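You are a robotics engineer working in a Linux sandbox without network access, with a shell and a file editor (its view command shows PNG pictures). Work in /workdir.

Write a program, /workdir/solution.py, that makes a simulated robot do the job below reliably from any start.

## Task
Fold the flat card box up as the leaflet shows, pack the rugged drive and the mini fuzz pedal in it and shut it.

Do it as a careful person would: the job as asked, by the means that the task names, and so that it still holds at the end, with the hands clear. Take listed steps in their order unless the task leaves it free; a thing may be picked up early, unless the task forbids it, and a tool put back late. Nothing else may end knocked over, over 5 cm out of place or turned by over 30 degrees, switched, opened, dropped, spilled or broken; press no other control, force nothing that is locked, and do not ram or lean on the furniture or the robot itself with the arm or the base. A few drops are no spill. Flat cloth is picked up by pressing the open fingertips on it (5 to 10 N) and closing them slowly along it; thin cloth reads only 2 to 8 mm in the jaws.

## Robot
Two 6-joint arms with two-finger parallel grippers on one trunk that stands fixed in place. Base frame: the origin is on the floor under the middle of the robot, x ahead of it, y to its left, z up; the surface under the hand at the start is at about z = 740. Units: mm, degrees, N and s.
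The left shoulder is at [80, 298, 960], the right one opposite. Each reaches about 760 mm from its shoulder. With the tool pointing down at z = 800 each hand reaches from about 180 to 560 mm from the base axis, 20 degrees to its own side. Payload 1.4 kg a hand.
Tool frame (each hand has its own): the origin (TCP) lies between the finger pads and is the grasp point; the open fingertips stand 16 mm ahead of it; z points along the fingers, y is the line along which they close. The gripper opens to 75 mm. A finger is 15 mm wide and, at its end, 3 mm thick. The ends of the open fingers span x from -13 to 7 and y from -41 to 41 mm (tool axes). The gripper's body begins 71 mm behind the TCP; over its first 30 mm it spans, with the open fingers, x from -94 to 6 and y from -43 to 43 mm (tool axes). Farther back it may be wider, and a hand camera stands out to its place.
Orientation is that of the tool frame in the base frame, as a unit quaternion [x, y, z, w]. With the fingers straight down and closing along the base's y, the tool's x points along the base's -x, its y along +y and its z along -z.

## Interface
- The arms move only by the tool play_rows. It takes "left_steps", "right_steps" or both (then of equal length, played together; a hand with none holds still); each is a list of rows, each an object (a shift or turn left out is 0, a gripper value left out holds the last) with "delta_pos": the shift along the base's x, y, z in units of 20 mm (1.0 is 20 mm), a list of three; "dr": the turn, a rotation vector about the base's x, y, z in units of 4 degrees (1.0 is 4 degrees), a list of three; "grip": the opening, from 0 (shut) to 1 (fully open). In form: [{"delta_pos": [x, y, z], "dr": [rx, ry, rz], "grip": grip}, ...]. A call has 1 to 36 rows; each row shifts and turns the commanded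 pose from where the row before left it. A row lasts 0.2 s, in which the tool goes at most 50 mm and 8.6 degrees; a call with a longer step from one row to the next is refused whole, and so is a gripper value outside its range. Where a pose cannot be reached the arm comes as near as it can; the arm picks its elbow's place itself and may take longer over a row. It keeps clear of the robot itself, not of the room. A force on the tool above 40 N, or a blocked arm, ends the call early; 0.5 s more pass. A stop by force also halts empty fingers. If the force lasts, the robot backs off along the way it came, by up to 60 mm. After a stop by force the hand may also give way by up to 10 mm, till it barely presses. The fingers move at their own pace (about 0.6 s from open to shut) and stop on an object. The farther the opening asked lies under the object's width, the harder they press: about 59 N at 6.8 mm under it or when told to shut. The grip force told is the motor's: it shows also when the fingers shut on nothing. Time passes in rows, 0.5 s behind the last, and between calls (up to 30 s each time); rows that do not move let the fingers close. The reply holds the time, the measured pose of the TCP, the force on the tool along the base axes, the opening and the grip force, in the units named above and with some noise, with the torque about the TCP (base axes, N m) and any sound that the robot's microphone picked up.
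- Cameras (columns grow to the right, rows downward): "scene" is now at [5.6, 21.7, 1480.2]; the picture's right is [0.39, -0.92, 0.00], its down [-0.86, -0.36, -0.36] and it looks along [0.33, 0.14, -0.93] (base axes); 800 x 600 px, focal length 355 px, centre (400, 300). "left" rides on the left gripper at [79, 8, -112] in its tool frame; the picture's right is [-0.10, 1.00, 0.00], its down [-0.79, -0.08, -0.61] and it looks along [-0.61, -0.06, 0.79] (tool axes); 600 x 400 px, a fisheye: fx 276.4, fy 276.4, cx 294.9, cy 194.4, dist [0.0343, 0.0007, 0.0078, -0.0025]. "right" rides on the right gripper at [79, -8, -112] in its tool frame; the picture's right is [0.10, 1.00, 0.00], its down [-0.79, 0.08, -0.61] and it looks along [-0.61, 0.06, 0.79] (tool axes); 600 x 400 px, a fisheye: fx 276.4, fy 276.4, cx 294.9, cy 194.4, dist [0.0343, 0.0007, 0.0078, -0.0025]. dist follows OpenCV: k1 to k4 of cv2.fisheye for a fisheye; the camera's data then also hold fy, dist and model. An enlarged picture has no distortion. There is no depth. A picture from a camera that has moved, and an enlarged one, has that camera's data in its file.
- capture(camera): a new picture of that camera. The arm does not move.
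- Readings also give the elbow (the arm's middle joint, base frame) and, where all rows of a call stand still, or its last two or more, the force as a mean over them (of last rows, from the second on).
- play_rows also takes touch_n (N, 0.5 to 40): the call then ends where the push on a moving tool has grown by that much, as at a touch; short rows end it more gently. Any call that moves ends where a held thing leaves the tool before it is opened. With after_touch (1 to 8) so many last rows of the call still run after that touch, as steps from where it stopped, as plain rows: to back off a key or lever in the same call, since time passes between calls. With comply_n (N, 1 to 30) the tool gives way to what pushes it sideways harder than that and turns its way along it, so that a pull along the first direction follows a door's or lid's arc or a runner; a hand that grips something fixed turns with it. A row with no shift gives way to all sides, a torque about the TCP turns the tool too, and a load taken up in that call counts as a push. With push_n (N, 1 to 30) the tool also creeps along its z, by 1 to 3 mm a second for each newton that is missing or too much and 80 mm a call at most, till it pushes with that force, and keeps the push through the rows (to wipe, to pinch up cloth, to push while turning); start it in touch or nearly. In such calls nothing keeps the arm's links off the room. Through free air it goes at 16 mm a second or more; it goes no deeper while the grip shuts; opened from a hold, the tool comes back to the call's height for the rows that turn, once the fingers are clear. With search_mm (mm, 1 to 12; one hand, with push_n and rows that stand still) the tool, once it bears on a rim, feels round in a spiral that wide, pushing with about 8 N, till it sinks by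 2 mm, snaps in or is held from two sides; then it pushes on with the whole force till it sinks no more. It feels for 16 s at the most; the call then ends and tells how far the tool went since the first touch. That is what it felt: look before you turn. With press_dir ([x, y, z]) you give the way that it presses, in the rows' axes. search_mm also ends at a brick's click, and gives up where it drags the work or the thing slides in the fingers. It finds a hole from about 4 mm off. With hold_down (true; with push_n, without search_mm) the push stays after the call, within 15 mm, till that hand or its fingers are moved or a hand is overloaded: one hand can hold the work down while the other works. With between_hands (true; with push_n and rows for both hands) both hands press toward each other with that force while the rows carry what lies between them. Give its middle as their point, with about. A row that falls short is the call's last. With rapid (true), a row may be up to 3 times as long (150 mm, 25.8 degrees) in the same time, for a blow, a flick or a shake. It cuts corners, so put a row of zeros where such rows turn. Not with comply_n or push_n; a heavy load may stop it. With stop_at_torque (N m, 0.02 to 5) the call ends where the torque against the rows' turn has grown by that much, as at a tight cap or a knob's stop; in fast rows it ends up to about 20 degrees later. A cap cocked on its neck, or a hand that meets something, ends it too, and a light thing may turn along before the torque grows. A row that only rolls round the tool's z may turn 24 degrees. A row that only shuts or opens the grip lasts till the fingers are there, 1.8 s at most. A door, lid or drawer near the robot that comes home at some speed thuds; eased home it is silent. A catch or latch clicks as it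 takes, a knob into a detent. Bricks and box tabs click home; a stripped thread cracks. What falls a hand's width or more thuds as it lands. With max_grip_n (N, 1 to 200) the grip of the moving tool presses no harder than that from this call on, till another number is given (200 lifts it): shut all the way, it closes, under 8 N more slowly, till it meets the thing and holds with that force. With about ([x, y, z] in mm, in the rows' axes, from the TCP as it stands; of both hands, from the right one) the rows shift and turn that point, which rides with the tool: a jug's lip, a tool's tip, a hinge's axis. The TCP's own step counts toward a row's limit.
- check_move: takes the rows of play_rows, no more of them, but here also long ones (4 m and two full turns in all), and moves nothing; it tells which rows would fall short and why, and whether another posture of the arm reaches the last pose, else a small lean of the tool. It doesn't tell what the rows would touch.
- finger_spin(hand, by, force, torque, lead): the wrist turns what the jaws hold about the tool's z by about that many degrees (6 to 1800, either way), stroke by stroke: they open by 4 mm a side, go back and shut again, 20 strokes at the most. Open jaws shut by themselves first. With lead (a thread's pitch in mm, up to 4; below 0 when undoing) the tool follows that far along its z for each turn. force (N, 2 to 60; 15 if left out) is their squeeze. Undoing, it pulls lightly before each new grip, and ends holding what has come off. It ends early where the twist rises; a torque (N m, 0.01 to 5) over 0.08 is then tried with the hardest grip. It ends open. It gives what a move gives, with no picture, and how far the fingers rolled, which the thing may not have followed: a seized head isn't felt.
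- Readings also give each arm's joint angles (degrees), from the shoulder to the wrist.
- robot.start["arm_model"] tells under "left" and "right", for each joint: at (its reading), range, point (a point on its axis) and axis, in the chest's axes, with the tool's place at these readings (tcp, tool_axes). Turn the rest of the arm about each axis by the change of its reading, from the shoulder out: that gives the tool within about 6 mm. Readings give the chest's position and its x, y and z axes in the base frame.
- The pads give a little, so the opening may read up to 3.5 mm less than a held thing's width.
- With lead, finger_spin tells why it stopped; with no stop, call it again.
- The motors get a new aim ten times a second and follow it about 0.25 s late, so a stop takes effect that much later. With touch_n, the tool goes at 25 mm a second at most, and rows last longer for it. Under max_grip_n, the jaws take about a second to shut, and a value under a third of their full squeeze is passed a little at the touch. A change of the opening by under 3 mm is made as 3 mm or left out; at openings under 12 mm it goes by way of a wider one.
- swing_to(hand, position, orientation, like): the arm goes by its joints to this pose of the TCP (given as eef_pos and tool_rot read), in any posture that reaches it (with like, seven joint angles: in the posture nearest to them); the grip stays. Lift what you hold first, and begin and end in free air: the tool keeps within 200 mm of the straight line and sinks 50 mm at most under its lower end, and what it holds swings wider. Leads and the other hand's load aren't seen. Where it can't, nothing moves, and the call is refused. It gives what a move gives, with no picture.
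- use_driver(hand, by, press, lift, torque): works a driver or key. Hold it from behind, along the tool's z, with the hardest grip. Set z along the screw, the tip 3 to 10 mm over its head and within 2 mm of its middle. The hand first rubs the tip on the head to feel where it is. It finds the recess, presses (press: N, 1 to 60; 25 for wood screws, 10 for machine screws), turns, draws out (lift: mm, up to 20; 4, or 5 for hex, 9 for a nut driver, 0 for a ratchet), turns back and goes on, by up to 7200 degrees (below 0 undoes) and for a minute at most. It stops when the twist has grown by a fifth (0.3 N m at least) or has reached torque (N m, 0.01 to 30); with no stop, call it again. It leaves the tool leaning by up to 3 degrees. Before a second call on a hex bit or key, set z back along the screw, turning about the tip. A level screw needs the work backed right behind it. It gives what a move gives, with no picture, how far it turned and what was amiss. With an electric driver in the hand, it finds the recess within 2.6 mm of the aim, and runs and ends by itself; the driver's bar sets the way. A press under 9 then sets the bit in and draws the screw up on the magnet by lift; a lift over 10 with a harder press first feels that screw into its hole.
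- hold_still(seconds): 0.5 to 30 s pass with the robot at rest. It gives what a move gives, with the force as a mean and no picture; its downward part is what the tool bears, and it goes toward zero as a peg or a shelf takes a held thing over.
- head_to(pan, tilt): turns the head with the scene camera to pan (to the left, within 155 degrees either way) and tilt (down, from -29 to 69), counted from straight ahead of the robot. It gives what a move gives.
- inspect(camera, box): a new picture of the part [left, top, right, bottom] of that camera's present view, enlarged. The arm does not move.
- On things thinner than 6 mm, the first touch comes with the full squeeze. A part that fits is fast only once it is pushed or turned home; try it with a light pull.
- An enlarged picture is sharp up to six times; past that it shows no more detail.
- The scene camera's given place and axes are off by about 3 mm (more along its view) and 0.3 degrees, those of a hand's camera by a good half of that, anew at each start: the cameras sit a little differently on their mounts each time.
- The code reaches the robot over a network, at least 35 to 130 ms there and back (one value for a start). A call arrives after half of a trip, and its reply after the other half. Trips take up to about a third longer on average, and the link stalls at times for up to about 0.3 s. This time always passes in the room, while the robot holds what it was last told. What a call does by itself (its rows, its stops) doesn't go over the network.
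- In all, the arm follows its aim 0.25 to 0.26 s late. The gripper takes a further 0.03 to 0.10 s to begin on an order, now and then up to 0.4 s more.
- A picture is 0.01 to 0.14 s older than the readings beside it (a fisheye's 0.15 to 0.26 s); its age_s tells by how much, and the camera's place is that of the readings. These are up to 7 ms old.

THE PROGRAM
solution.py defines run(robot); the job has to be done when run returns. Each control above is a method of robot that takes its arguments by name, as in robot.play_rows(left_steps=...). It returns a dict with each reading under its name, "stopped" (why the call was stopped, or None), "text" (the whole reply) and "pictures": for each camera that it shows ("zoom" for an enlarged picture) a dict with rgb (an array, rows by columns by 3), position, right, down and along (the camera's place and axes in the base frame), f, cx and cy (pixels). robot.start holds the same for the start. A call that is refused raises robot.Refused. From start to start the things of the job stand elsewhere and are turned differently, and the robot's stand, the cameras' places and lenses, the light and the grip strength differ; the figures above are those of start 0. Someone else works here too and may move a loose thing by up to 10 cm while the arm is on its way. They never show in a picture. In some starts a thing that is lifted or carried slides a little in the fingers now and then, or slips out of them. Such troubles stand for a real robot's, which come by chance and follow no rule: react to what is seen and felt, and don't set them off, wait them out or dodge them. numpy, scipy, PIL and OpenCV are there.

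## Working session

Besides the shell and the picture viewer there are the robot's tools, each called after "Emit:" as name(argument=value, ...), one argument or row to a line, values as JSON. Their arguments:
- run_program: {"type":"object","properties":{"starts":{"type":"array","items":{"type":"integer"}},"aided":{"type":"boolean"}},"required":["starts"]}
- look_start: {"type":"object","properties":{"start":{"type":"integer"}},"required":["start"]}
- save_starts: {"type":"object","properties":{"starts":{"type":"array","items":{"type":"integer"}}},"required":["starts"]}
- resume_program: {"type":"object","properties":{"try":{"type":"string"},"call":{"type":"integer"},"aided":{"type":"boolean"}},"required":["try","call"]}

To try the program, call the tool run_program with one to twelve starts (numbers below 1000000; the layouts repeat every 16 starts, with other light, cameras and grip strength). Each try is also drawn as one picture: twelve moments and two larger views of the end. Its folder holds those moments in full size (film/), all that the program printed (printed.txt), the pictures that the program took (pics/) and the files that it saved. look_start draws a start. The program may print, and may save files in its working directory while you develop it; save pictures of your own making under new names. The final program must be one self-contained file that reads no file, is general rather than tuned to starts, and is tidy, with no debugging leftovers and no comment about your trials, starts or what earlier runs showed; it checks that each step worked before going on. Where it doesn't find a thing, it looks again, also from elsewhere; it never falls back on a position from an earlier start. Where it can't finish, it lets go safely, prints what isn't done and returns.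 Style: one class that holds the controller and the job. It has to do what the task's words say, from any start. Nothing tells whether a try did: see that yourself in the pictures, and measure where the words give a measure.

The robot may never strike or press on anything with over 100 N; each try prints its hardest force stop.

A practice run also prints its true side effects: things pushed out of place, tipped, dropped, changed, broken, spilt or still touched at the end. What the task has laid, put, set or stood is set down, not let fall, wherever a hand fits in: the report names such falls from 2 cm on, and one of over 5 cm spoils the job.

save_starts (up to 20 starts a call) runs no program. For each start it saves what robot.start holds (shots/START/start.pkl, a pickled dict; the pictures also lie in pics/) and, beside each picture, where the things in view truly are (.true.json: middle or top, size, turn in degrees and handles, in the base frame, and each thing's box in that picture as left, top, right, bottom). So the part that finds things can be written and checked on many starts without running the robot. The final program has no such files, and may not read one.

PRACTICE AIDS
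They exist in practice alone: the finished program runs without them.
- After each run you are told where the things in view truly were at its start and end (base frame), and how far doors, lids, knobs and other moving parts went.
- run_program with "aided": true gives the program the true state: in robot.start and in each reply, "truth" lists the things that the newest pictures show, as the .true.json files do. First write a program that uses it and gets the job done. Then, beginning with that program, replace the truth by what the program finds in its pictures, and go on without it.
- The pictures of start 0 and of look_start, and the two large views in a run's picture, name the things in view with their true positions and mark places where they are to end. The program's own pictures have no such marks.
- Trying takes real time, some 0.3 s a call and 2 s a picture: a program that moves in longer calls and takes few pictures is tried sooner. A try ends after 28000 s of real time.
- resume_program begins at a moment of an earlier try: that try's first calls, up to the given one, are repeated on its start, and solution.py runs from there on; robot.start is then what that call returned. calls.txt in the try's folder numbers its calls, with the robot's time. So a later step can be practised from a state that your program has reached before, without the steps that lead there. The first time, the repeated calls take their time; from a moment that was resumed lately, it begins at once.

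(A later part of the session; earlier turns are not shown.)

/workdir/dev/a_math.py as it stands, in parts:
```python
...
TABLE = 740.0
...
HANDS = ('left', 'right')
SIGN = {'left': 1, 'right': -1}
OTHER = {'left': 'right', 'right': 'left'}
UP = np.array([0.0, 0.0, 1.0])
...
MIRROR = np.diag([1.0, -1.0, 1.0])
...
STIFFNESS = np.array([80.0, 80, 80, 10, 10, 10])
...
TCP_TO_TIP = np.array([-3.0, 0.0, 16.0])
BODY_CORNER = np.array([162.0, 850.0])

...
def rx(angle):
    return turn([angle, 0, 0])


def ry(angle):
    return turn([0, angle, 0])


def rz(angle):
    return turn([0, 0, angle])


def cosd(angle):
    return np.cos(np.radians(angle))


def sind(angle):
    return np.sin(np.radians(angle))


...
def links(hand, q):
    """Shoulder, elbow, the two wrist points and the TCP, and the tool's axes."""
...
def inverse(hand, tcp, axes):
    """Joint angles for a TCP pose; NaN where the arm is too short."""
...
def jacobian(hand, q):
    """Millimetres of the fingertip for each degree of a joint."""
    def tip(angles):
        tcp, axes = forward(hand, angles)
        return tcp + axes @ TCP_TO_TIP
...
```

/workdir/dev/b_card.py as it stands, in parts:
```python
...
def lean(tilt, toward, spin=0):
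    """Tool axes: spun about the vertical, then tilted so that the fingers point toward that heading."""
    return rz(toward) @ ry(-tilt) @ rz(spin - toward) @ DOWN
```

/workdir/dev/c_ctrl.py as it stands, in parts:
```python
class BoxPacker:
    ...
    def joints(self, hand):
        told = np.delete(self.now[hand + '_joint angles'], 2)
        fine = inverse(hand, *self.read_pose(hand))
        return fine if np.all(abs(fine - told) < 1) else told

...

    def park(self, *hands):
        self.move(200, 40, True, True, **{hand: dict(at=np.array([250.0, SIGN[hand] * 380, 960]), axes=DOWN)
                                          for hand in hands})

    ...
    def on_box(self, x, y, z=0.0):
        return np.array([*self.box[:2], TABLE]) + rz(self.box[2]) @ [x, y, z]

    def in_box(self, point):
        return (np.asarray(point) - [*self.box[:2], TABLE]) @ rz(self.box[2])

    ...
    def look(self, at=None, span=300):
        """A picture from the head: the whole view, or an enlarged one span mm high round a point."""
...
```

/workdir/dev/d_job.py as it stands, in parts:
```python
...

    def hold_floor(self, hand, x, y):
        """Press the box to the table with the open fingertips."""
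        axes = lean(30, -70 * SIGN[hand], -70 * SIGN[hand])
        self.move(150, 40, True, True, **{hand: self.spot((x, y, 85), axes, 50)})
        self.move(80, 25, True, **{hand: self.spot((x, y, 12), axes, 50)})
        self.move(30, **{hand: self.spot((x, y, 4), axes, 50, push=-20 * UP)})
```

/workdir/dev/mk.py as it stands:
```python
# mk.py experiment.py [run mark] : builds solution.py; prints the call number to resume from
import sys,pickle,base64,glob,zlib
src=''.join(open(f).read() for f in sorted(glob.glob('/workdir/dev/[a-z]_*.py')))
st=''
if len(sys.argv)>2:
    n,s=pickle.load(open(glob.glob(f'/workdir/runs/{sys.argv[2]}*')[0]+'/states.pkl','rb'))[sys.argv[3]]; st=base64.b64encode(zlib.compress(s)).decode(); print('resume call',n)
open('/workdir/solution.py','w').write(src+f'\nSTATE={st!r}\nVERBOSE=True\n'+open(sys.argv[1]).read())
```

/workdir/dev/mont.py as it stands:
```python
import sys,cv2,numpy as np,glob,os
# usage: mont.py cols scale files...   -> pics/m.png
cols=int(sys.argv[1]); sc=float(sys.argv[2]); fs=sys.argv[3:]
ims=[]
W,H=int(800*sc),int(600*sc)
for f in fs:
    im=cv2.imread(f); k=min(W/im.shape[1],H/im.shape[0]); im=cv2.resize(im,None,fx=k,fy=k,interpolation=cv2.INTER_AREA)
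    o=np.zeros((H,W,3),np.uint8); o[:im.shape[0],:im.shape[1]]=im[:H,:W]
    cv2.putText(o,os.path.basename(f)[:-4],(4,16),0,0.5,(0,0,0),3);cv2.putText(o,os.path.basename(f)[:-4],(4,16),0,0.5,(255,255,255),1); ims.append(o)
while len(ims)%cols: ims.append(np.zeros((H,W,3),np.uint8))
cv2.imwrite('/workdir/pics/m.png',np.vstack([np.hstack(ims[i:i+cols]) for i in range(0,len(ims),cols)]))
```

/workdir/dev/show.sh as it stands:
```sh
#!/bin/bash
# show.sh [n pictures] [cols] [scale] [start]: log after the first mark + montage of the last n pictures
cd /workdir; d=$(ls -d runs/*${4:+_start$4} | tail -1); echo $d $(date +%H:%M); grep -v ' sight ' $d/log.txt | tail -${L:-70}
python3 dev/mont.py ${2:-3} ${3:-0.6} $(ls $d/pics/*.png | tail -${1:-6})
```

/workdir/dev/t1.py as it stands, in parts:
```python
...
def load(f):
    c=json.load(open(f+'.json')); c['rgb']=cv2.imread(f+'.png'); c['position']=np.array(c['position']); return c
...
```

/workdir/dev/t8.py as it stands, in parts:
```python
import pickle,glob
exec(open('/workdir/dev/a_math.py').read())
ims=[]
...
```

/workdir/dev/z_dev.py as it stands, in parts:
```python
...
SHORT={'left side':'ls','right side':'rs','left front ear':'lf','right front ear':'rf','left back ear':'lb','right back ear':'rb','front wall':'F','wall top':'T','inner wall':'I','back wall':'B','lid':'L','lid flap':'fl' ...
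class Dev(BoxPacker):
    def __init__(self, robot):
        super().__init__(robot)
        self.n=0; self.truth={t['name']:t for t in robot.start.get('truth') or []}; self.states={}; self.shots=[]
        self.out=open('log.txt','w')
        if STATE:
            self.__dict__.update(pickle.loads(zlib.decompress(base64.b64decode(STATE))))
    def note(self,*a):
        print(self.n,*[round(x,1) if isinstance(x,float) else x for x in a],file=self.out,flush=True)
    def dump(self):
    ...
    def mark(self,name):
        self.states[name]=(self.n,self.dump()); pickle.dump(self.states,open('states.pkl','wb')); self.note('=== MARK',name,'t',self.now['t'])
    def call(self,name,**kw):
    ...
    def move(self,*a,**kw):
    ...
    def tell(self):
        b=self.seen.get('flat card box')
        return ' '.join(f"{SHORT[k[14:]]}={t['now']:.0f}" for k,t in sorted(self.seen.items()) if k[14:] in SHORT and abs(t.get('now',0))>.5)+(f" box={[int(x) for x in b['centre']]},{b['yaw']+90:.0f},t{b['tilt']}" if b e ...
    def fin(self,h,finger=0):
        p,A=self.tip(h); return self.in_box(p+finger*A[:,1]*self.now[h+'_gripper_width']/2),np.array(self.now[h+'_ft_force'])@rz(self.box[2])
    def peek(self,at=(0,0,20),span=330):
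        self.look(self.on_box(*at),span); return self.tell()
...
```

```bash
cd /workdir && cat > dev/t10.py <<'E'
import pickle,re,glob,sys,collections
exec(open('dev/a_math.py').read()+open('dev/b_card.py').read())
np.set_printoptions(precision=0,suppress=True,linewidth=200)
data=pickle.load(open('dev/chk2.pkl','rb'))
def frames(h,at,A):
    q=inverse(h,at-A@TCP_TO_TIP,A); L=links(h,q)[0]
    A3=rz(-q[0])@ry(q[1]+q[2]-90); A4=A3@ry(q[3]-90); A5=A4@rx(q[4]-90)
    M=MIRROR if h=='right' else np.eye(3)
    return np.array([np.c_[M@A3,L[2]],np.c_[M@A4,L[3]],np.c_[M@A5,L[3]],np.c_[A@M,at]])
F=[];hit=[]
for P,text in data:
    ms=re.findall(r'\(row (\d+): ([^;]*); short by ([\d.]+)',text)
    if ms:
        m=min(ms,key=lambda m:int(m[0]))
        if 'other arm' not in m[1] or int(m[0])<3: continue
        ks=[int(m[0])-1]
    else: ks=[22,26,30,34]
    for k in ks:
        f=np.array([frames(h,P[h][k][0]+[0,SIGN[h]*2.5,0],P[h][k][1]) for h in HANDS])
        if np.isfinite(f).all(): F.append(f); hit.append(bool(ms))
F=np.array(F); hit=np.array(hit); print(hit.sum(),len(hit))
S=[(0,[0,0,0,35]),(1,[40,0,0,35]),(1,[0,0,0,35]),(1,[0,0,74,35]),(3,[-41,0,-145,32]),(3,[-65,0,-100,35]),(3,[-20,0,-100,35]),(3,[-25,0,-60,22]),(3,[-5,0,-25,12]),(3,[82,8,-128,25])]
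idx=[s[0] for s in S]; x0=np.array([s[1] for s in S],float).ravel()
def gaps(x):
    x=x.reshape(-1,4); p=np.einsum('nhkij,kj->nhki',F[:,:,idx],np.c_[x[:,:3],np.ones(len(x))])
    return np.linalg.norm(p[:,0,:,None]-p[:,1,None],axis=3)-x[:,3,None]-x[:,3]
def res(x):
    g=gaps(x).min((1,2)); return np.r_[np.where(hit,g,np.minimum(g,0)),(x-x0)*.15]
best=min((least_squares(res,x0+np.random.randn(len(x0))*10*(t>0),loss='soft_l1',f_scale=3,max_nfev=40) for t in range(6)),key=lambda f:f.cost)
print(np.c_[idx,best.x.reshape(-1,4)]); g=gaps(best.x); m=g.min((1,2))
print(np.percentile(m[hit],[0,5,25,50,75,95,100]),np.percentile(m[~hit],[0,1,5,25]))
print(collections.Counter(tuple(sorted(map(int,np.unravel_index(x.argmin(),x.shape)))) for x in g[hit]).most_common(14))
E
python3 dev/t10.py
```

```text
91 735
[[   0.   14.  -13.  -31.    2.]
 [   1.  124.  -48.  -15.   22.]
 [   1.   26.    0.   -8.    8.]
 [   1.  -36. -108.  -12.   13.]
 [   3.  -41.    2. -132.    3.]
 [   3. -126.    4. -120.    3.]
 [   3.  -31.  -14.  -36.    9.]
 [   3.  -18.    0.  -71.    3.]
 [   3.   -9.   -7.   14.   10.]
 [   3.  103.    6. -104.   13.]]
[-15. -10.  -1.   2.   7.  23.  69.] [-15.  -6.  -1.   7.]
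[((1, 2), 25), ((0, 1), 19), ((3, 3), 8), ((2, 3), 8), ((3, 4), 5), ((6, 8), 5), ((1, 4), 5), ((8, 8), 3), ((7, 9), 2), ((1, 5), 2), ((4, 9), 1), ((6, 7), 1), ((2, 9), 1), ((1, 3), 1)]
```

```bash
cd /workdir && sed -n '1,/^F=np.array/p' dev/t10.py > dev/t11.py && cat >> dev/t11.py <<'E'
def P(i,p): return np.einsum('nhij,j->nhi',F[:,:,i],np.r_[p,1])
def seg(a,b): return np.array([a+(b-a)*t for t in np.linspace(0,1,12)]).transpose(1,2,0,3)
def dist(u,v): return np.minimum(np.linalg.norm(u[:,0,:,None]-v[:,1,None],axis=3).min((1,2)),np.linalg.norm(v[:,0,:,None]-u[:,1,None],axis=3).min((1,2)))
C=dict(fore=seg(P(0,[-245,0,-60]),P(0,[0,0,0])),w=seg(P(0,[0,0,0]),P(1,[0,0,0])),w40=seg(P(0,[0,0,0]),P(1,[40,0,0])),w40b=seg(P(1,[40,0,74]),P(1,[40,0,0])),mot=seg(P(3,[-41,0,-182]),P(3,[-41,0,-100])))
for a in C:
    for b in C:
        if a<=b:
            d=dist(C[a],C[b]); print(a,b,np.percentile(d[hit],[0,10,25,50,75,90,100]),np.percentile(d[~hit],[0,1,5,25]))
E
python3 dev/t11.py
```

```text
91 735
fore fore [ 69. 134. 147. 159. 167. 175. 199.] [ 3. 11. 24. 74.]
fore w [ 69. 133. 140. 148. 154. 162. 195.] [ 3. 12. 23. 69.]
fore w40 [ 61. 107. 112. 123. 136. 144. 181.] [ 2. 10. 20. 59.]
fore w40b [ 34.  99. 108. 116. 128. 139. 160.] [ 5.  9. 16. 48.]
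fore mot [ 96. 138. 143. 150. 159. 165. 192.] [23. 45. 59. 92.]
w w [108. 128. 131. 136. 142. 150. 228.] [ 1. 12. 33. 78.]
w w40 [ 88.  94. 100. 106. 111. 126. 228.] [ 2.  7. 15. 56.]
w w40b [ 87.  94. 100. 106. 111. 126. 223.] [ 1.  7. 18. 57.]
w40 w40 [ 86.  91.  92. 101. 108. 119. 247.] [ 1.  6. 24. 61.]
w40 w40b [ 86.  89.  92.  97. 106. 115. 241.] [ 1.  4. 16. 57.]
w40b w40b [ 86.  89.  92. 100. 112. 130. 263.] [ 1. 11. 30. 73.]
mot w [ 95. 108. 118. 127. 133. 139. 228.] [10. 14. 34. 76.]
mot w40 [ 83.  90.  96. 104. 114. 121. 227.] [ 2.  7. 25. 62.]
mot w40b [ 83.  90.  96. 104. 114. 121. 223.] [ 2. 10. 28. 65.]
mot mot [ 52.  72.  89. 108. 122. 133. 203.] [ 2. 11. 26. 59.]
```

```bash
cd /workdir
python3 - <<'E'
p='/workdir/dev/z_dev.py'; s=open(p).read()
s=s.replace("""class Dev(BoxPacker):
""","""def hull(h,q):
    L,A=links(h,q); M=MIRROR if h=='right' else np.eye(3); f=M@rz(-q[0])@ry(q[1]+q[2]+q[3]-180)@[40,0,0]; t=L[4]+A@TCP_TO_TIP
    S=[(L[2],40),(L[3],40),(L[2]+f,45),(L[3]+f,45),((L[2]+L[3])/2+f,45),(.25*L[1]+.75*L[2],35)]+[(t+A@p,r) for p,r in (([-41,0,-145],36),([-65,0,-102],45),([-18,0,-102],45),([-25,0,-60],28),([-5,0,-25],14),([82,SIGN[h]*8,-128],28))]
    return np.array([p for p,r in S]),np.array([r for p,r in S])
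def clearance(ql,qr):
    (a,ra),(b,rb)=hull('left',ql),hull('right',qr); g=np.linalg.norm(a[:,None]-b,axis=2)-ra[:,None]-rb
    return round(g.min()),*map(int,np.unravel_index(g.argmin(),g.shape))
class Dev(BoxPacker):
    def play(self,track,*a):
        n=max(map(len,track.values())); c=min(clearance(*[track[h][k][0] if h in track else self.joints(h) for h in HANDS]) for k in range(n))
        if c[0]<12: self.note('CLEAR',c)
        return super().play(track,*a)
""")
open(p,'w').write(s)
p='/workdir/dev/d_job.py'; s=open(p).read()
s=s[:s.index("    def hold_floor")]
s+='''    def travel(self, **spots):
        self.move(150, 40, True, True, **spots)

    def rise(self, hand, height=85):
        """Take the push off and go straight up."""
        at, axes = self.tip(hand)
        self.move(80, 25, **{hand: [dict(at=at, push=0 * UP), dict(at=np.r_[at[:2], max(at[2], TABLE + height)])]})

    def hold_floor(self, hand, x, y):
        """Press the box to the table."""
        axes = lean(35, -90 * SIGN[hand])
        self.travel(**{hand: self.spot((x, y, 85), axes)})
        self.move(80, 25, True, **{hand: self.spot((x, y, 12), axes)})
        self.move(30, **{hand: self.spot((x, y, 5), axes, push=-20 * UP)})

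    def flick_ear(self, hand, x):
        """Lift the edge of an ear by the friction of one pad, so that it stays a little off the table."""
        s = SIGN[hand]

        def spot(y, z, tilt=4, inward=0, up=0, **more):
            return self.spot((x, s * y, z), lean(tilt, -90 * s), 60, s, (0, -s * inward, up), **more)
        self.travel(**{hand: spot(142, 60)})
        self.move(50, 25, True, **{hand: spot(140, 7)})
        self.move(20, **{hand: [spot(139, -1, up=-3), dict(seconds=0.4), spot(130, -1, 4, 6, -3, seconds=1.2), dict(seconds=0.4)]
                        + [spot(130, z, 4 - z / 3, 6, min(2, 0.15 * z), seconds=0.6) for z in (4, 8, 12, 16)]
                        + [dict(seconds=1), spot(130, 16, -1), spot(148, 20)]})

    def fold_side(self, hand, x):
        s = SIGN[hand]
        axes = lean(38, -90 * s)

        def spot(x, y, z, gap=45, push=(0, 0, 0), **more):
            return self.spot((x, s * y, z), axes, gap, s, np.multiply(push, [1, s, 1]), **more)

        def arc(angle):
            along, normal = np.array([cosd(angle), sind(angle)]), np.array([-sind(angle), cosd(angle)])
            slope = min(angle, 50) * 0 + max(angle, 50)
            at = [91.4, 1.5] + 43.6 * along - 1.5 * normal - 12 * np.array([cosd(slope), sind(slope)])
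            return spot(x / 2.5, *at, 25, (0, *np.interp(angle, [15, 50, 70, 135], [4, 5.5, 8, 9]) * normal))
        self.move(60, 30, True, **{hand: [spot(x, 146, 20), spot(x, 142, 8)]})
        self.move(15, **{hand: [spot(x, 141, 1, push=(0, 0, -2)), spot(x, 124, 2, push=(0, -2.5, -1.5)), spot(x, 123, 4, push=(0, -1.5, 0.5))]})
        self.note('under',*self.fin(hand,s),self.peek((x,s*100,0),200))
        self.move(20, **{hand: spot(x / 2.5, 124, 4, push=(-np.sign(x) * 3, -3, 2.5))})
        self.note('slid',*self.fin(hand,s),self.peek((x,s*100,0),200))
        for angles in ((20,30,40),(50,60,70),(80,90,100),(110,120,130,135)):
            self.move(20, **{hand: [arc(angle) for angle in angles]})
            self.note(angles[-1],*self.fin(hand,s),self.peek((x,s*100,0),200))
        self.call('hold_still', seconds=5)
        self.move(40, **{hand: [dict(arc(100), push=0.01 * UP), spot(x / 2.5, 115, 45, 25), spot(x / 2.5, 115, 85, 25)]})
'''
open(p,'w').write(s)
E
cat > dev/e10.py <<'E'
def experiment(d):
    global VERBOSE
    VERBOSE=False
    for h in HANDS:
        s=SIGN[h]; o=OTHER[h]
        d.hold_floor(o,-35,10*s); d.mark('held'+h)
        d.flick_ear(h,-91); d.note('flick',d.peek((-60,100*s,0),200)); d.mark('flick'+h)
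        d.fold_side(h,-95); d.rise(o); d.park(*HANDS); d.note('rest',d.peek()); d.mark('side'+h)
E
python3 dev/mk.py dev/e10.py 022_start12 placed
```

```text
resume call 67
```

Emit:
resume_program(
  try="022_start12",
  call=67,
  aided=true,
)

```text
start 12: the program ran to its end; ended at 208 s after 50 calls; force stops 0; side effects: none; picture: runs/027_start12/film.png
truly, at the start (base frame, mm): flat card box middle [441.0, 22.0, 741.0], turned -90.0 degrees; rugged drive middle [571.0, -219.0, 749.0], turned 153.0 degrees; flat card box inside top [443.0, 22.0, 743.0], turned -90.0 degrees; mini fuzz pedal middle [374.0, -228.0, 756.0], turned 29.0 degrees; flat card box inner wall middle [303.0, 22.0, 741.0], turned to -0.0 degrees (shut 90.0, open 0.0); flat card box wall top middle [328.0, 22.0, 741.0], turned to -0.0 degrees (shut 90.0, open 0.0); cleaner bottle cap middle [341.0, -470.0, 748.0], turned 90.0 degrees; flat card box front wall middle [353.0, 22.0, 741.0], turned to -0.0 degrees (shut 90.0, open 0.0); flat card box left front ear middle [350.0, 135.0, 741.0], turned to -0.0 degrees (shut 90.0, open 0.0); flat card box right front ear middle [351.0, -91.0, 741.0], turned to -0.0 degrees (shut 90.0, open 0.0); flat card box left side middle [441.0, 135.0, 741.0], turned to 0.0 degrees (shut 90.0, open 0.0); flat card box right side middle [441.0, -91.0, 741.0], turned to 0.0 degrees (shut 90.0, open 0.0); duster middle [486.0, -394.0, 756.0], its own corners [[472.0, -278.0, 742.0], [413.0, -367.0, 741.0], [402.0, -487.0, 741.0], [553.0, -401.0, 741.0]], 29% lying open; flat card box back wall middle [529.0, 22.0, 741.0], turned to -0.0 degrees (shut 90.0, open 0.0); flat card box left back ear middle [528.0, 135.0, 741.0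], turned to 0.0 degrees (shut 90.0, open 0.0); flat card box right back ear middle [529.0, -91.0, 741.0], turned to 0.0 degrees (shut 90.0, open 0.0)
truly, at the end (base frame, mm): flat card box middle [396.0, 81.0, 741.0], turned -86.0 degrees; rugged drive middle [571.0, -219.0, 749.0], turned 153.0 degrees; flat card box inside top [398.0, 81.0, 743.0], turned -86.0 degrees; mini fuzz pedal middle [374.0, -228.0, 756.0], turned 29.0 degrees; cleaner bottle cap middle [341.0, -470.0, 748.0], turned 90.0 degrees; flat card box left front ear middle [299.0, 188.0, 744.0], turned to 4.1 degrees (shut 90.0, open 0.0); folded teal t-shirt middle [465.0, 407.0, 771.0], turned -89.0 degrees; folded teal t-shirt middle [473.0, 412.0, 750.0], turned -91.0 degrees; duster middle [486.0, -394.0, 756.0], its own corners [[472.0, -278.0, 742.0], [413.0, -367.0, 741.0], [402.0, -487.0, 741.0], [553.0, -401.0, 741.0]], 29% lying open; flat card box left side middle [389.0, 194.0, 742.0], turned to 0.5 degrees (shut 90.0, open 0.0); flat card box left back ear middle [477.0, 199.0, 742.0], turned to 0.4 degrees (shut 90.0, open 0.0); flat card box inner wall middle [259.0, 72.0, 741.0], turned to -0.2 degrees (shut 90.0, open 0.0); flat card box wall top middle [283.0, 74.0, 742.0], turned to -1.4 degrees (shut 90.0, open 0.0); flat card box front wall middle [308.0, 75.0, 742.0], turned to 0.3 degrees (shut 90.0, open 0.0); swab tube middle [600.0, -365.0, 780.0], turned -90.0 degrees; dust brush middle [600.0, -305.0, 776.0], turned -90.0 degrees
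truly, parts that move: flat card box inner wall turns from 90 (shut) to 0 (open) degrees: -0 at the start, -0.2 to -0 on the way, -0.2 at the end; flat card box wall top turns from 90 (shut) to 0 (open) degrees: -0 at the start, -1.9 to -0 on the way, -1.4 at the end; flat card box front wall turns from 90 (shut) to 0 (open) degrees: -0 at the start, -0.1 to 0.3 on the way, 0.3 at the end; flat card box left front ear turns from 90 (shut) to 0 (open) degrees: -0 at the start, -0 to 4.1 on the way, 4.1 at the end; flat card box right front ear turns from 90 (shut) to 0 (open) degrees: -0 at the start, -0 to 18.1 on the way, 8.2 at the end; flat card box left side turns from 90 (shut) to 0 (open) degrees: 0 at the start, 0 to 0.6 on the way, 0.5 at the end; flat card box right side turns from 90 (shut) to 0 (open) degrees: 0 at the start, 0 to 102.2 on the way, 56.1 at the end; flat card box back wall turns from 90 (shut) to 0 (open) degrees: -0 at the start, -0 to 0.1 on the way, 0 at the end
```

```bash
cd /workdir && dev/show.sh 16 4 0.45
```

```text
runs/027_start12 05:06
70 === MARK heldleft t 112.4
74 flick lf=2 ls=1 box=[393, 76, 741],0,t0
74 === MARK flickleft t 124.9
77 under [-96.  130.6   0.7] [ 5.4  9.  -5.2] lf=2 box=[393, 76, 741],0,t0
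79 slid [-13.  114.   16.7] [-7.1 -1.7  3.4] lf=4 box=[393, 75, 741],0,t0
81 40 [-39.7 101.6  33.3] [ 7.8  2.7 -5.3] lf=4 box=[393, 75, 741],0,t0
83 70 [-41.5  78.   47.3] [ 8.2  3.1 -4. ] lf=4 box=[393, 75, 741],0,t0
85 100 [-41.1  64.3  43.4] [ 7.1  2.8 -2.8] lf=4 box=[393, 75, 741],0,t0
87 135 [-46.2  63.5  16.5] [1.2 2.5 3.2] lf=4 box=[393, 75, 741],0,t0
92 rest lf=4 box=[392, 75, 742],0,t0
92 === MARK sideleft t 156.7
95 === MARK heldright t 163.5
99 flick lf=4 rf=6 box=[392, 75, 741],0,t0
99 === MARK flickright t 176.7
102 under [ -91.3 -129.3    1. ] [ 1.1 -4.7 -6.5] lf=4 rf=8 box=[392, 75, 741],0,t0
104 slid [ -56.6 -128.8    2.4] [-13.8  -5.4   1.3] lf=4 rf=9 rs=8 box=[395, 78, 741],3,t0
106 40 [ -55.9 -125.5   11.5] [-2.1 -6.3 -9.7] lf=4 rf=11 rs=19 box=[396, 79, 741],3,t0
108 70 [ -56.7 -106.    34.1] [-3.  -8.1 -4. ] lf=4 rf=13 rs=66 box=[396, 79, 741],3,t0
110 100 [-56.3 -82.1  38.9] [ -9.5 -11.2   6.3] lf=4 rf=10 rs=102 T=-2 box=[396, 80, 741],3,t0
112 135 [-56.5 -86.2  14.4] [ -7.6 -12.3  10.3] lf=4 rf=10 rs=101 T=-2 box=[396, 80, 741],3,t0
117 rest lf=4 T=-1 box=[396, 81, 741],4,t0
117 === MARK sideright t 207.9
117 === MARK end t 207.9
```

View /workdir/pics/m.png

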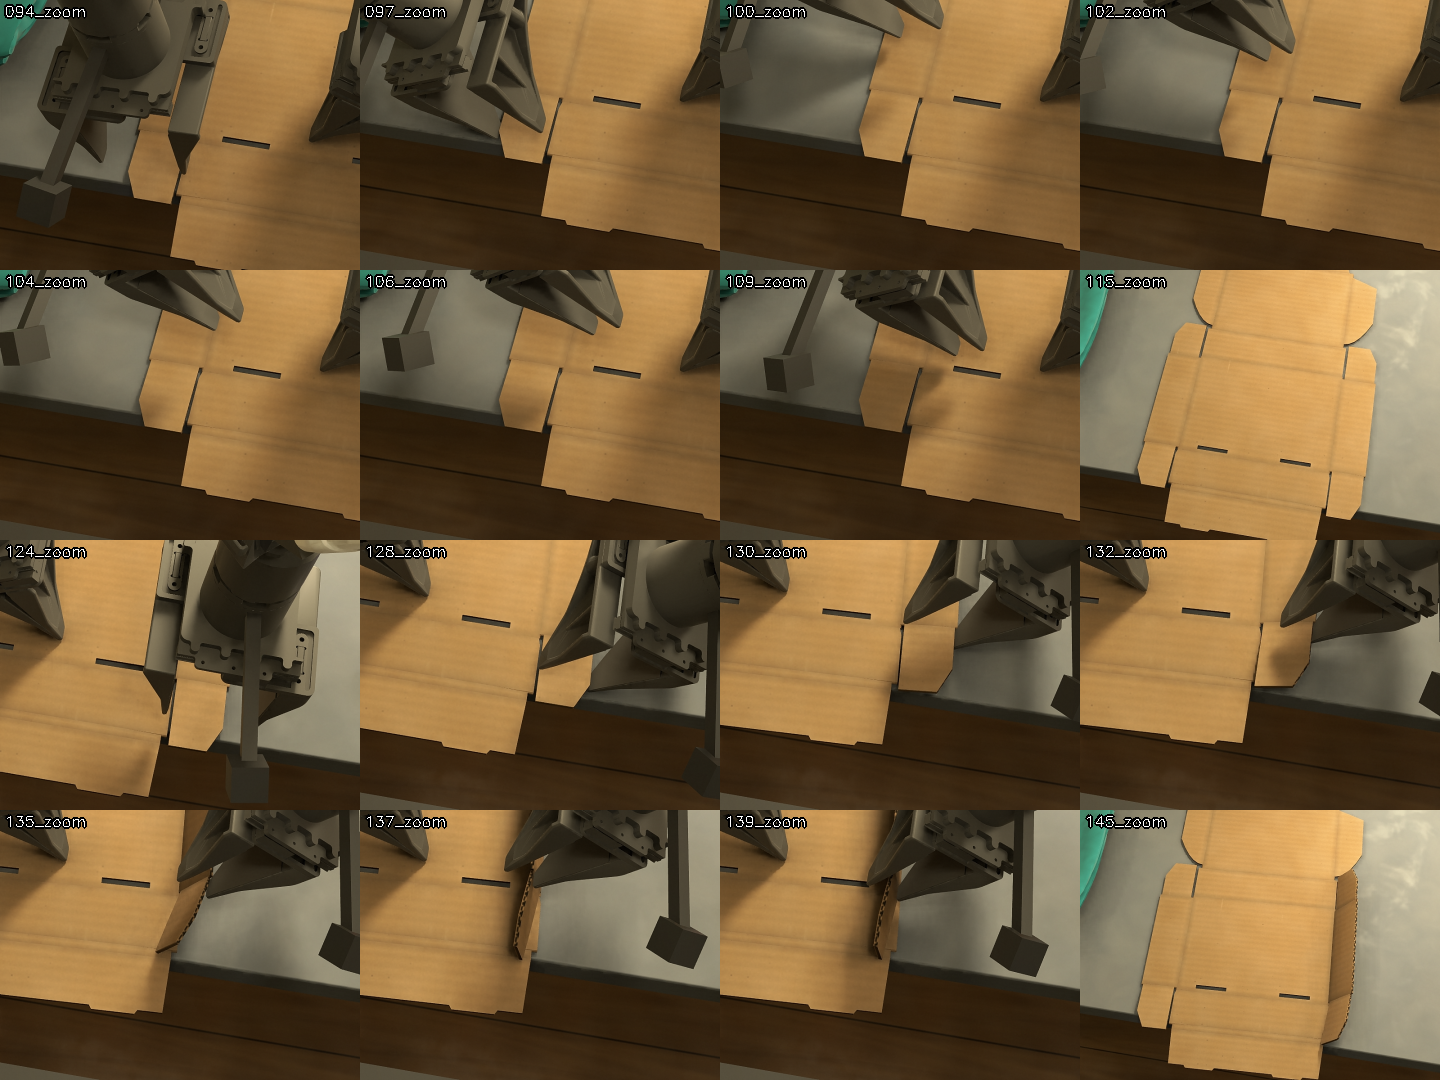

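```bash
cd /workdir
python3 - <<'E'
p='/workdir/dev/c_ctrl.py'; s=open(p).read()
s=s.replace("""    def park(self, *hands):""","""    def follow(self, hand, points, within=3.0, most=16, speed=20, tries=4):
        \"\"\"Go through waypoints against a load: what the fingertip lacks of each is made up for by a harder push.\"\"\"
        extra = np.zeros(3)
        for point in points:
            for _ in range(tries):
                self.move(speed, **{hand: dict(point, push=point['push'] + extra + 1e-6)})
                lack = point['at'] + FLEX * self.push[hand] - self.tip(hand)[0]
                rates = np.degrees(jacobian(hand, self.joints(hand)))
                push = point['push'] + extra + 0.8 * np.linalg.solve(rates / STIFFNESS / 1000 @ rates.T, lack)
                extra = push * min(1, most / np.linalg.norm(push)) - point['push']
                self.note('   follow', self.in_box(point['at']), 'lack', lack, 'push', self.push[hand])
                if np.linalg.norm(lack) < within:
                    break
        return np.linalg.norm(lack)

    def park(self, *hands):""")
open(p,'w').write(s)
p='/workdir/dev/a_math.py'; s=open(p).read()
s=s.replace("BODY_CORNER =","FLEX = np.array([0.3, 0.3, 0.15])\nBODY_CORNER =")
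open(p,'w').write(s)
p='/workdir/dev/z_dev.py'; s=open(p).read()
s=s.replace("""    def peek(""","""    def cheat(self):
        self.look(self.on_box(0,0,20),330); t=self.seen.get('flat card box')
        if t: self.box=np.array([*t['centre'][:2],t['yaw']+90])+self.off
        self.note('CHEAT',self.tell())
    def peek(""")
open(p,'w').write(s)
p='/workdir/dev/d_job.py'; s=open(p).read()
s=s[:s.index("    def flick_ear")].replace("push=-20 * UP","push=-24 * UP")
s+='''    def flick_side(self, hand, x, tilt, force):
        """Lift the edge of a side by the friction of one pad, so that it stays a little off the table."""
        s = SIGN[hand]

        def spot(y, z, angle=0, push=(0, 0), **more):
            return self.spot((x, s * y, z), lean(tilt - 0.8 * angle, -90 * s), 60, s, (0, s * push[0], push[1]), **more)

        def arc(angle, hold=1.0):
            along, normal = np.array([cosd(angle), sind(angle)]), np.array([-sind(angle), cosd(angle)])
            return spot(91.4 + 39 * along[0], 43 * along[1] - 1, angle, hold * (min(0.3 * angle, 4) * normal - force * along))
        self.move(60, 30, True, **{hand: spot(143, 22)})
        self.move(30, 25, True, **{hand: spot(141, 7)})
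        self.move(20, **{hand: spot(139, -1, 0, (0, -3))})
        self.move(20, **{hand: spot(130, -1, 0, (-force, -3), seconds=1.2)})
        for angle in (4, 8, 13, 18, 23):
            self.move(6, 8, **{hand: arc(angle)})
            slip = s * self.in_box(arc(angle)['at'])[1] - s * self.in_box(self.tip(hand)[0])[1]
            self.note('  flick', angle, slip, self.peek((x,s*100,0),200))
            if slip > 8:
                self.rise(hand, 22)
                return angle > 18
        self.move(20, **{hand: [dict(seconds=1), arc(23, 0), spot(143, 22)]})
        return True

    def fold_side(self, hand):
        s = SIGN[hand]

        def spot(y, z, gap=30, push=(0, 0)):
            return self.spot((0, s * y, z), lean(38, -90 * s), gap, s, (0, s * push[0], push[1]))

        def arc(angle):
            along, normal = np.array([cosd(angle), sind(angle)]), np.array([-sind(angle), cosd(angle)])
            slope = max(angle, 52)
            at = [91.4, 1.5] + 43.6 * along - 1.5 * normal - 11 * np.array([cosd(slope), sind(slope)])
            return spot(*at, 30, np.interp(angle, [15, 50, 70, 135], [4, 5.5, 8, 9]) * normal)
        self.travel(**{hand: self.spot((0, s * 143, 60), lean(5, -90 * s), 60, s)})
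        for x, tilt, force in ((0, 5, 9), (10, 4, 11), (-10, 7, 9), (0, 4, 8), (10, 6, 11), (-10, 5, 10)):
            if self.flick_side(hand, x, tilt, force):
                break
        self.note('flicked',self.peek((0,s*100,0),200)); self.mark('flick'+hand)
        self.move(60, 30, True, **{hand: [spot(146, 20), spot(142, 8)]})
        self.move(15, **{hand: [spot(141, 1, push=(0, -2)), spot(128, 2, push=(-3, -1.5)), spot(126, 4, push=(-3, 1))]})
        self.note('under',*self.fin(hand,s),self.peek((0,s*100,0),200))
        self.follow(hand, [arc(angle) for angle in (20, 35, 50, 65, 80, 95, 108, 120, 131)])
        self.call('hold_still', seconds=5)
        self.note('held',*self.fin(hand,s),self.peek((0,s*100,0),200))
        self.move(30, **{hand: [dict(arc(110), push=0.5 * arc(110)['push']), dict(arc(85), push=0 * UP), spot(115, 50), spot(115, 85)]})
'''
open(p,'w').write(s)
E
cat > dev/e10.py <<'E'
def experiment(d):
    global VERBOSE
    VERBOSE=False
    for h in HANDS:
        s=SIGN[h]; o=OTHER[h]
        d.hold_floor(o,0,10*s); d.mark('held'+h)
        d.fold_side(h); d.rise(o); d.park(*HANDS); d.cheat(); d.mark('side'+h)
E
python3 dev/mk.py dev/e10.py 022_start12 placed
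```

```text
resume call 67
```

Emit:
resume_program(
  try="022_start12",
  call=67,
  aided=true,
)

```text
start 12: the program ran to its end; ended at 242 s after 111 calls; force stops 0; side effects: none; picture: runs/028_start12/film.png
truly, at the start (base frame, mm): flat card box middle [441.0, 22.0, 741.0], turned -90.0 degrees; rugged drive middle [571.0, -219.0, 749.0], turned 153.0 degrees; flat card box inside top [443.0, 22.0, 743.0], turned -90.0 degrees; mini fuzz pedal middle [374.0, -228.0, 756.0], turned 29.0 degrees; flat card box inner wall middle [303.0, 22.0, 741.0], turned to -0.0 degrees (shut 90.0, open 0.0); flat card box wall top middle [328.0, 22.0, 741.0], turned to -0.0 degrees (shut 90.0, open 0.0); cleaner bottle cap middle [341.0, -470.0, 748.0], turned 90.0 degrees; flat card box front wall middle [353.0, 22.0, 741.0], turned to -0.0 degrees (shut 90.0, open 0.0); flat card box left front ear middle [350.0, 135.0, 741.0], turned to -0.0 degrees (shut 90.0, open 0.0); flat card box right front ear middle [351.0, -91.0, 741.0], turned to -0.0 degrees (shut 90.0, open 0.0); flat card box left side middle [441.0, 135.0, 741.0], turned to 0.0 degrees (shut 90.0, open 0.0); flat card box right side middle [441.0, -91.0, 741.0], turned to 0.0 degrees (shut 90.0, open 0.0); duster middle [486.0, -394.0, 756.0], its own corners [[472.0, -278.0, 742.0], [413.0, -367.0, 741.0], [402.0, -487.0, 741.0], [553.0, -401.0, 741.0]], 29% lying open; flat card box back wall middle [529.0, 22.0, 741.0], turned to -0.0 degrees (shut 90.0, open 0.0); flat card box left back ear middle [528.0, 135.0, 741.0], turned to 0.0 degrees (shut 90.0, open 0.0); flat card box right back ear middle [529.0, -91.0, 741.0], turned to 0.0 degrees (shut 90.0, open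 0.0)
truly, at the end (base frame, mm): flat card box middle [393.0, 75.0, 741.0], turned -90.0 degrees; rugged drive middle [571.0, -219.0, 749.0], turned 153.0 degrees; flat card box inside top [394.0, 75.0, 743.0], turned -90.0 degrees; mini fuzz pedal middle [374.0, -228.0, 756.0], turned 29.0 degrees; cleaner bottle cap middle [341.0, -470.0, 748.0], turned 90.0 degrees; flat card box left front ear middle [302.0, 172.0, 762.0], turned to 0.1 degrees (shut 90.0, open 0.0); folded teal t-shirt middle [465.0, 407.0, 771.0], turned -89.0 degrees; folded teal t-shirt middle [473.0, 412.0, 750.0], turned -91.0 degrees; duster middle [486.0, -394.0, 756.0], its own corners [[472.0, -278.0, 742.0], [413.0, -367.0, 741.0], [402.0, -487.0, 741.0], [553.0, -401.0, 741.0]], 29% lying open; flat card box left side middle [393.0, 172.0, 763.0], turned to 76.3 degrees (shut 90.0, open 0.0); flat card box left back ear middle [480.0, 172.0, 762.0], turned to 0.0 degrees (shut 90.0, open 0.0); flat card box inner wall middle [255.0, 76.0, 742.0], turned to -0.0 degrees (shut 90.0, open 0.0); flat card box wall top middle [279.0, 76.0, 742.0], turned to -0.0 degrees (shut 90.0, open 0.0); flat card box front wall middle [304.0, 76.0, 742.0], turned to 0.0 degrees (shut 90.0, open 0.0); swab tube middle [600.0, -365.0, 780.0], turned -90.0 degrees; dust brush middle [600.0, -305.0, 776.0], turned -90.0 degrees
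truly, parts that move: flat card box inner wall turns from 90 (shut) to 0 (open) degrees: -0 at the start, -0 to -0 on the way, -0 at the end; flat card box wall top turns from 90 (shut) to 0 (open) degrees: -0 at the start, -0 to -0 on the way, -0 at the end; flat card box front wall turns from 90 (shut) to 0 (open) degrees: -0 at the start, -0 to 0.1 on the way, 0 at the end; flat card box left front ear turns from 90 (shut) to 0 (open) degrees: -0 at the start, -0 to 0.1 on the way, 0.1 at the end; flat card box right front ear turns from 90 (shut) to 0 (open) degrees: -0 at the start, -0 to 0.1 on the way, 0.1 at the end; flat card box left side turns from 90 (shut) to 0 (open) degrees: 0 at the start, 0 to 132.5 on the way, 76.3 at the end; flat card box right side turns from 90 (shut) to 0 (open) degrees: 0 at the start, 0 to 99 on the way, 47.4 at the end; flat card box back wall turns from 90 (shut) to 0 (open) degrees: -0 at the start, -0 to 0.1 on the way, 0.1 at the end
```

```bash
cd /workdir && L=90 dev/show.sh 8 4 0.45
```

```text
runs/028_start12 05:11
70 === MARK heldleft t 112.6
77   flick 4 1.0 ls=4 box=[393, 76, 741],0,t0
79   flick 8 1.3 ls=8 box=[393, 76, 741],0,t0
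81   flick 13 1.6 ls=13 box=[393, 76, 741],0,t0
83   flick 18 1.4 ls=17 box=[393, 76, 741],0,t0
85   flick 23 2.0 ls=24 box=[393, 75, 741],0,t0
87 flicked ls=7 box=[393, 75, 741],0,t0
87 === MARK flickleft t 130.3
90 under [ -2.3 127.8   2.3] [ 8.1  7.4 -5.2] ls=11 box=[393, 75, 741],0,t0
91    follow [  0.  114.3  15.6] lack [ 2.5 -1.3  1.1] push [-0.  -1.4  4. ]
92    follow [  0.  114.3  15.6] lack [ 2.6 -1.1  0.2] push [ 0.3 -1.8  4. ]
93    follow [  0.  109.4  25.8] lack [ 2.6 -2.2  0. ] push [ 0.7 -3.6  3.7]
94    follow [  0.  109.4  25.8] lack [ 2.  -2.2 -0.4] push [ 1.  -4.4  3.2]
95    follow [  0.  102.   34.5] lack [ 2.1  1.1 -2.2] push [ 1.4 -6.8  2.1]
96    follow [  0.  102.   34.5] lack [ 1.8  1.4 -2.6] push [ 1.7 -6.9  1.4]
97    follow [  0.  102.   34.5] lack [ 1.3  2.2 -3.1] push [ 2.  -7.   0.7]
98    follow [  0.  102.   34.5] lack [ 1.3  2.4 -3.4] push [ 2.2 -6.9 -0.1]
99    follow [ 0.  94.7 39.6] lack [ 1.8  5.8 -2. ] push [ 2.4 -9.2 -1.3]
100    follow [ 0.  94.7 39.6] lack [ 1.6  7.2 -2.3] push [ 2.5 -7.6 -1. ]
101    follow [ 0.  94.7 39.6] lack [ 1.5  7.5 -2.1] push [ 2.5 -5.6 -0.4]
102    follow [ 0.  94.7 39.6] lack [ 1.2  7.6 -2. ] push [ 2.5 -3.4  0.3]
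103    follow [ 0.  86.7 42.6] lack [ 0.1 -2.2  2.7] push [ 2.4 -2.4 -0.7]
104    follow [ 0.  86.7 42.6] lack [-0.7 -2.3  2.8] push [ 2.4 -2.7 -0.1]
105    follow [ 0.  86.7 42.6] lack [-0.7 -2.2  2.8] push [ 2.2 -2.9  0.5]
106    follow [ 0.  86.7 42.6] lack [-0.8 -2.2  2.7] push [ 2.1 -3.1  1.1]
107    follow [ 0.  78.2 43.3] lack [-0.6 -5.2  2.3] push [ 2.  -3.6 -0.4]
108    follow [ 0.  78.2 43.3] lack [-0.7 -1.8  1.7] push [ 2.  -4.9 -0.6]
109    follow [ 0.  70.9 42.2] lack [-1.2 -2.9  1.3] push [ 1.9 -4.9 -2.2]
110    follow [ 0.  70.9 42.2] lack [-1.1 -1.6  1.3] push [ 1.8 -5.6 -2.2]
111    follow [ 0.  64.6 39.7] lack [-0.9 -0.4  1.4] push [ 1.6 -5.3 -3.7]
112    follow [ 0.  59.3 36.3] lack [-1.1 -1.1  1.5] push [ 1.5 -4.3 -4.7]
114 held [ 1.4 69.6 23.9] [-0.8  2.9  7.2] ls=132 box=[393, 75, 741],0,t0
118 CHEAT ls=76 box=[393, 75, 741],0,t0
118 === MARK sideleft t 169.5
121 === MARK heldright t 176.6
128   flick 4 1.1 ls=76 rs=4 box=[393, 75, 741],0,t0
130   flick 8 1.2 ls=76 rs=9 box=[393, 75, 741],0,t0
132   flick 13 1.4 ls=76 rs=15 box=[393, 75, 741],0,t0
134   flick 18 1.4 ls=76 rs=18 box=[393, 75, 741],0,t0
136   flick 23 1.5 ls=76 rs=23 box=[393, 75, 741],0,t0
138 flicked ls=76 rs=6 box=[393, 75, 741],0,t0
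138 === MARK flickright t 195.1
141 under [   3.5 -129.9    2.3] [ 1.  -3.5 -6.1] ls=76 rs=9 box=[393, 75, 741],0,t0
142    follow [  -0.  -114.3   15.6] lack [-3.8  3.1 -0.7] push [-0.   1.4  4. ]
143    follow [  -0.  -114.3   15.6] lack [-3.7  3.1 -1.1] push [-0.3  2.5  3.2]
144    follow [  -0.  -114.3   15.6] lack [-3.5  3.  -1.5] push [-0.6  3.7  2.4]
145    follow [  -0.  -114.3   15.6] lack [-3.3  3.1 -1.8] push [-0.8  5.   1.4]
146    follow [  -0.  -109.4   25.8] lack [-3.5  6.7  4.6] push [-1.   7.7  0.2]
147    follow [  -0.  -109.4   25.8] lack [-3.4  6.5  4.1] push [-1.5  8.8  0.7]
148    follow [  -0.  -109.4   25.8] lack [-3.4  5.8  2.8] push [-2. 10.  1.]
149    follow [  -0.  -109.4   25.8] lack [-3.3  5.4  1.2] push [-2.4 11.3  0.9]
150    follow [  -0.  -102.    34.5] lack [  5.6 -25.3 -18.1] push [-2.7 14.1 -0.1]
151    follow [  -0.  -102.    34.5] lack [ 14.4 -35.1 -24.1] push [-1.8  8.8 -0.6]
152    follow [  -0.  -102.    34.5] lack [-5.6 -8.7 -9.7] push [ 0.2  0.6 -1. ]
153    follow [  -0.  -102.    34.5] lack [-5.5 -3.4 -5.1] push [-0.1 -0.5 -2.1]
154    follow [  0.  -94.7  39.6] lack [-0.9  3.   0.5] push [-0.6  1.8 -3.2]
155    follow [  0.  -94.7  39.6] lack [1.  1.  0.1] push [-0.6  2.6 -3.6]
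156    follow [ -0.  -86.7  42.6] lack [ 6.2 -0.4  1.4] push [-0.5  4.3 -5.6]
157    follow [ -0.  -86.7  42.6] lack [ 6.  -0.5  1.4] push [ 0.1  4.  -5.3]
158    follow [ -0.  -86.7  42.6] lack [ 4.7 -0.2  1.2] push [ 0.7  3.6 -5. ]
159    follow [ -0.  -86.7  42.6] lack [3.8 0.7 1.6] push [ 1.2  3.4 -4.8]
160    follow [ -0.  -78.2  43.3] lack [-0.4  6.1 17.3] push [ 1.6  3.7 -6.7]
161    follow [ -0.  -78.2  43.3] lack [-3.4  3.2 15.2] push [ 0.6  2.  -1.8]
162    follow [ -0.  -78.2  43.3] lack [-1.1 -2.6 10. ] push [-0.6 -0.3  3.1]
163    follow [ -0.  -78.2  43.3] lack [ 0.3 -3.2  8.5] push [-1.3 -3.3  7. ]
164    follow [  0.  -70.9  42.2] lack [2.9 3.6 6.2] push [-1.8 -6.3  8.6]
165    follow [  0.  -70.9  42.2] lack [-1.3  1.2  2.9] push [-1.7 -6.3  9.7]
166    follow [  0.  -70.9  42.2] lack [-0.7 -0.1  1.6] push [-2.  -6.6 10.5]
167    follow [ -0.  -64.6  39.7] lack [ 1.5  4.6 -1. ] push [-2.1 -7.5  9.3]
168    follow [ -0.  -64.6  39.7] lack [ 2.9  3.5 -1.4] push [-1.8 -5.7  8. ]
169    follow [ -0.  -64.6  39.7] lack [ 0.1  2.  -3.7] push [-1.4 -4.2  6.7]
170    follow [ -0.  -64.6  39.7] lack [ 1.5  0.6 -4.1] push [-1.1 -2.8  5.1]
171    follow [ -0.  -59.3  36.3] lack [ 1.2  4.9 -1.8] push [-0.7 -2.6  2.2]
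172    follow [ -0.  -59.3  36.3] lack [-0.1  2.3 -0.8] push [-0.4 -0.6  0.5]
174 held [  0.1 -73.   27.8] [-5.8 -4.4  3.6] ls=76 rs=47 box=[393, 75, 741],0,t0
178 CHEAT ls=76 box=[393, 75, 741],0,t0
178 === MARK sideright t 241.6
178 === MARK end t 241.6
```

```bash
cd /workdir && python3 - <<'E'
p='/workdir/dev/c_ctrl.py'; s=open(p).read()
a=s.index("    def follow("); b=s.index("    def park(")
s=s[:a]+'''    def follow(self, hand, points, within=3.5, most=6, speed=20):
        """Go through waypoints against a load, pushing up to most N harder where the fingertip stays behind."""
        extra = 0
        for point in points:
            force = np.linalg.norm(point['push'])
            way = point['push'] / force
            for _ in range(4):
                self.move(speed, **{hand: dict(point, push=max(force + extra, 0.5) * way)})
                lack = (point['at'] + FLEX * self.push[hand] - self.tip(hand)[0]) @ way
                extra = np.clip(extra + np.clip(0.2 * lack, -1.5, 1.5), -force, most)
                self.note('   follow', self.in_box(point['at']), 'lack', lack, (point['at'] - self.tip(hand)[0]), 'push', np.linalg.norm(self.push[hand]))
                if lack < within:
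                    break
        return lack

'''+s[b:]
open(p,'w').write(s)
p='/workdir/dev/d_job.py'; s=open(p).read()
s=s.replace("np.interp(angle, [15, 50, 70, 135], [4, 5.5, 8, 9]) * normal)","np.interp(angle, [15, 50, 135], [4, 5, 6.5]) * normal - along)")
s=s.replace("108, 120, 131)","108, 121, 133)").replace("""            self.note('  flick', angle, slip, self.peek((x,s*100,0),200))\n""","").replace("""            if slip > 8:
""","""            if slip > 8:
                self.note('  slipped', angle)
""")
s+='''
    def fold_ear(self, hand, end):
        """Sweep an ear (end -1 at the front, 1 at the back) inward and squeeze it against its side."""
        s = SIGN[hand]
        side = rx(s * (80 - 90))

        def spot(ahead, inward, height=20, gap=None, push=(0, 0), pitch=0):
            at = [end * (63.1 + ahead), s * 91.4, 1.5] + side @ [0, -s * inward, height]
            return self.spot(at, side @ lean(pitch, 0), max(inward + 16, 0) if gap is None else gap, -s,
                             side @ [end * push[0], -s * push[1], 0])

        def arc(angle):
            along, normal = np.array([cosd(angle), sind(angle)]), np.array([-sind(angle), cosd(angle)])
            clear = np.interp(angle, [0, 90, 150], [10, 12, 3])
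            return spot(*(38 * along - clear * normal), push=2.2 * normal, pitch=pitch(angle))

        def pitch(angle):
            return np.interp(angle, [20, 90], [0, 15]) if end < 0 else 8
        self.travel(**{hand: spot(38, -22, 80, pitch=pitch(0))})
        self.move(60, 25, True, **{hand: spot(38, -22, pitch=pitch(0))})
        self.move(30, **{hand: spot(38, -10, pitch=pitch(0))})
        for a in (30,60,90,120,140):
            self.follow(hand, [arc(a)], 6, 3); self.note(a,self.peek((end*60,s*70,20),200))
        self.move(20, **{hand: [spot(-44, 24, gap=32, push=(-1, -1), pitch=pitch(180)),
                                dict(spot(-46, 15.5, gap=17, pitch=pitch(180)), seconds=1), dict(seconds=3.5)]})
        self.note('squeezed',self.now[hand+'_gripper_width'],self.peek((end*60,s*70,20),200))
        self.move(40, **{hand: [spot(-46, 30, gap=42, pitch=pitch(180)), spot(-46, 30, 80, gap=42, pitch=pitch(180))]})
'''
open(p,'w').write(s)
E
cat > dev/e10.py <<'E'
def experiment(d):
    global VERBOSE
    VERBOSE=False
    d.fold_side('right'); d.cheat(); d.mark('sides')
    for end in (-1,1): d.fold_ear('right',end); d.cheat()
    d.rise('left'); d.park('left'); d.hold_floor('right',0,0); d.mark('rightears')
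    for end in (1,-1): d.fold_ear('left',end); d.cheat()
    d.mark('ears')
E
python3 dev/mk.py dev/e10.py 028 heldright
```

```text
resume call 121
```

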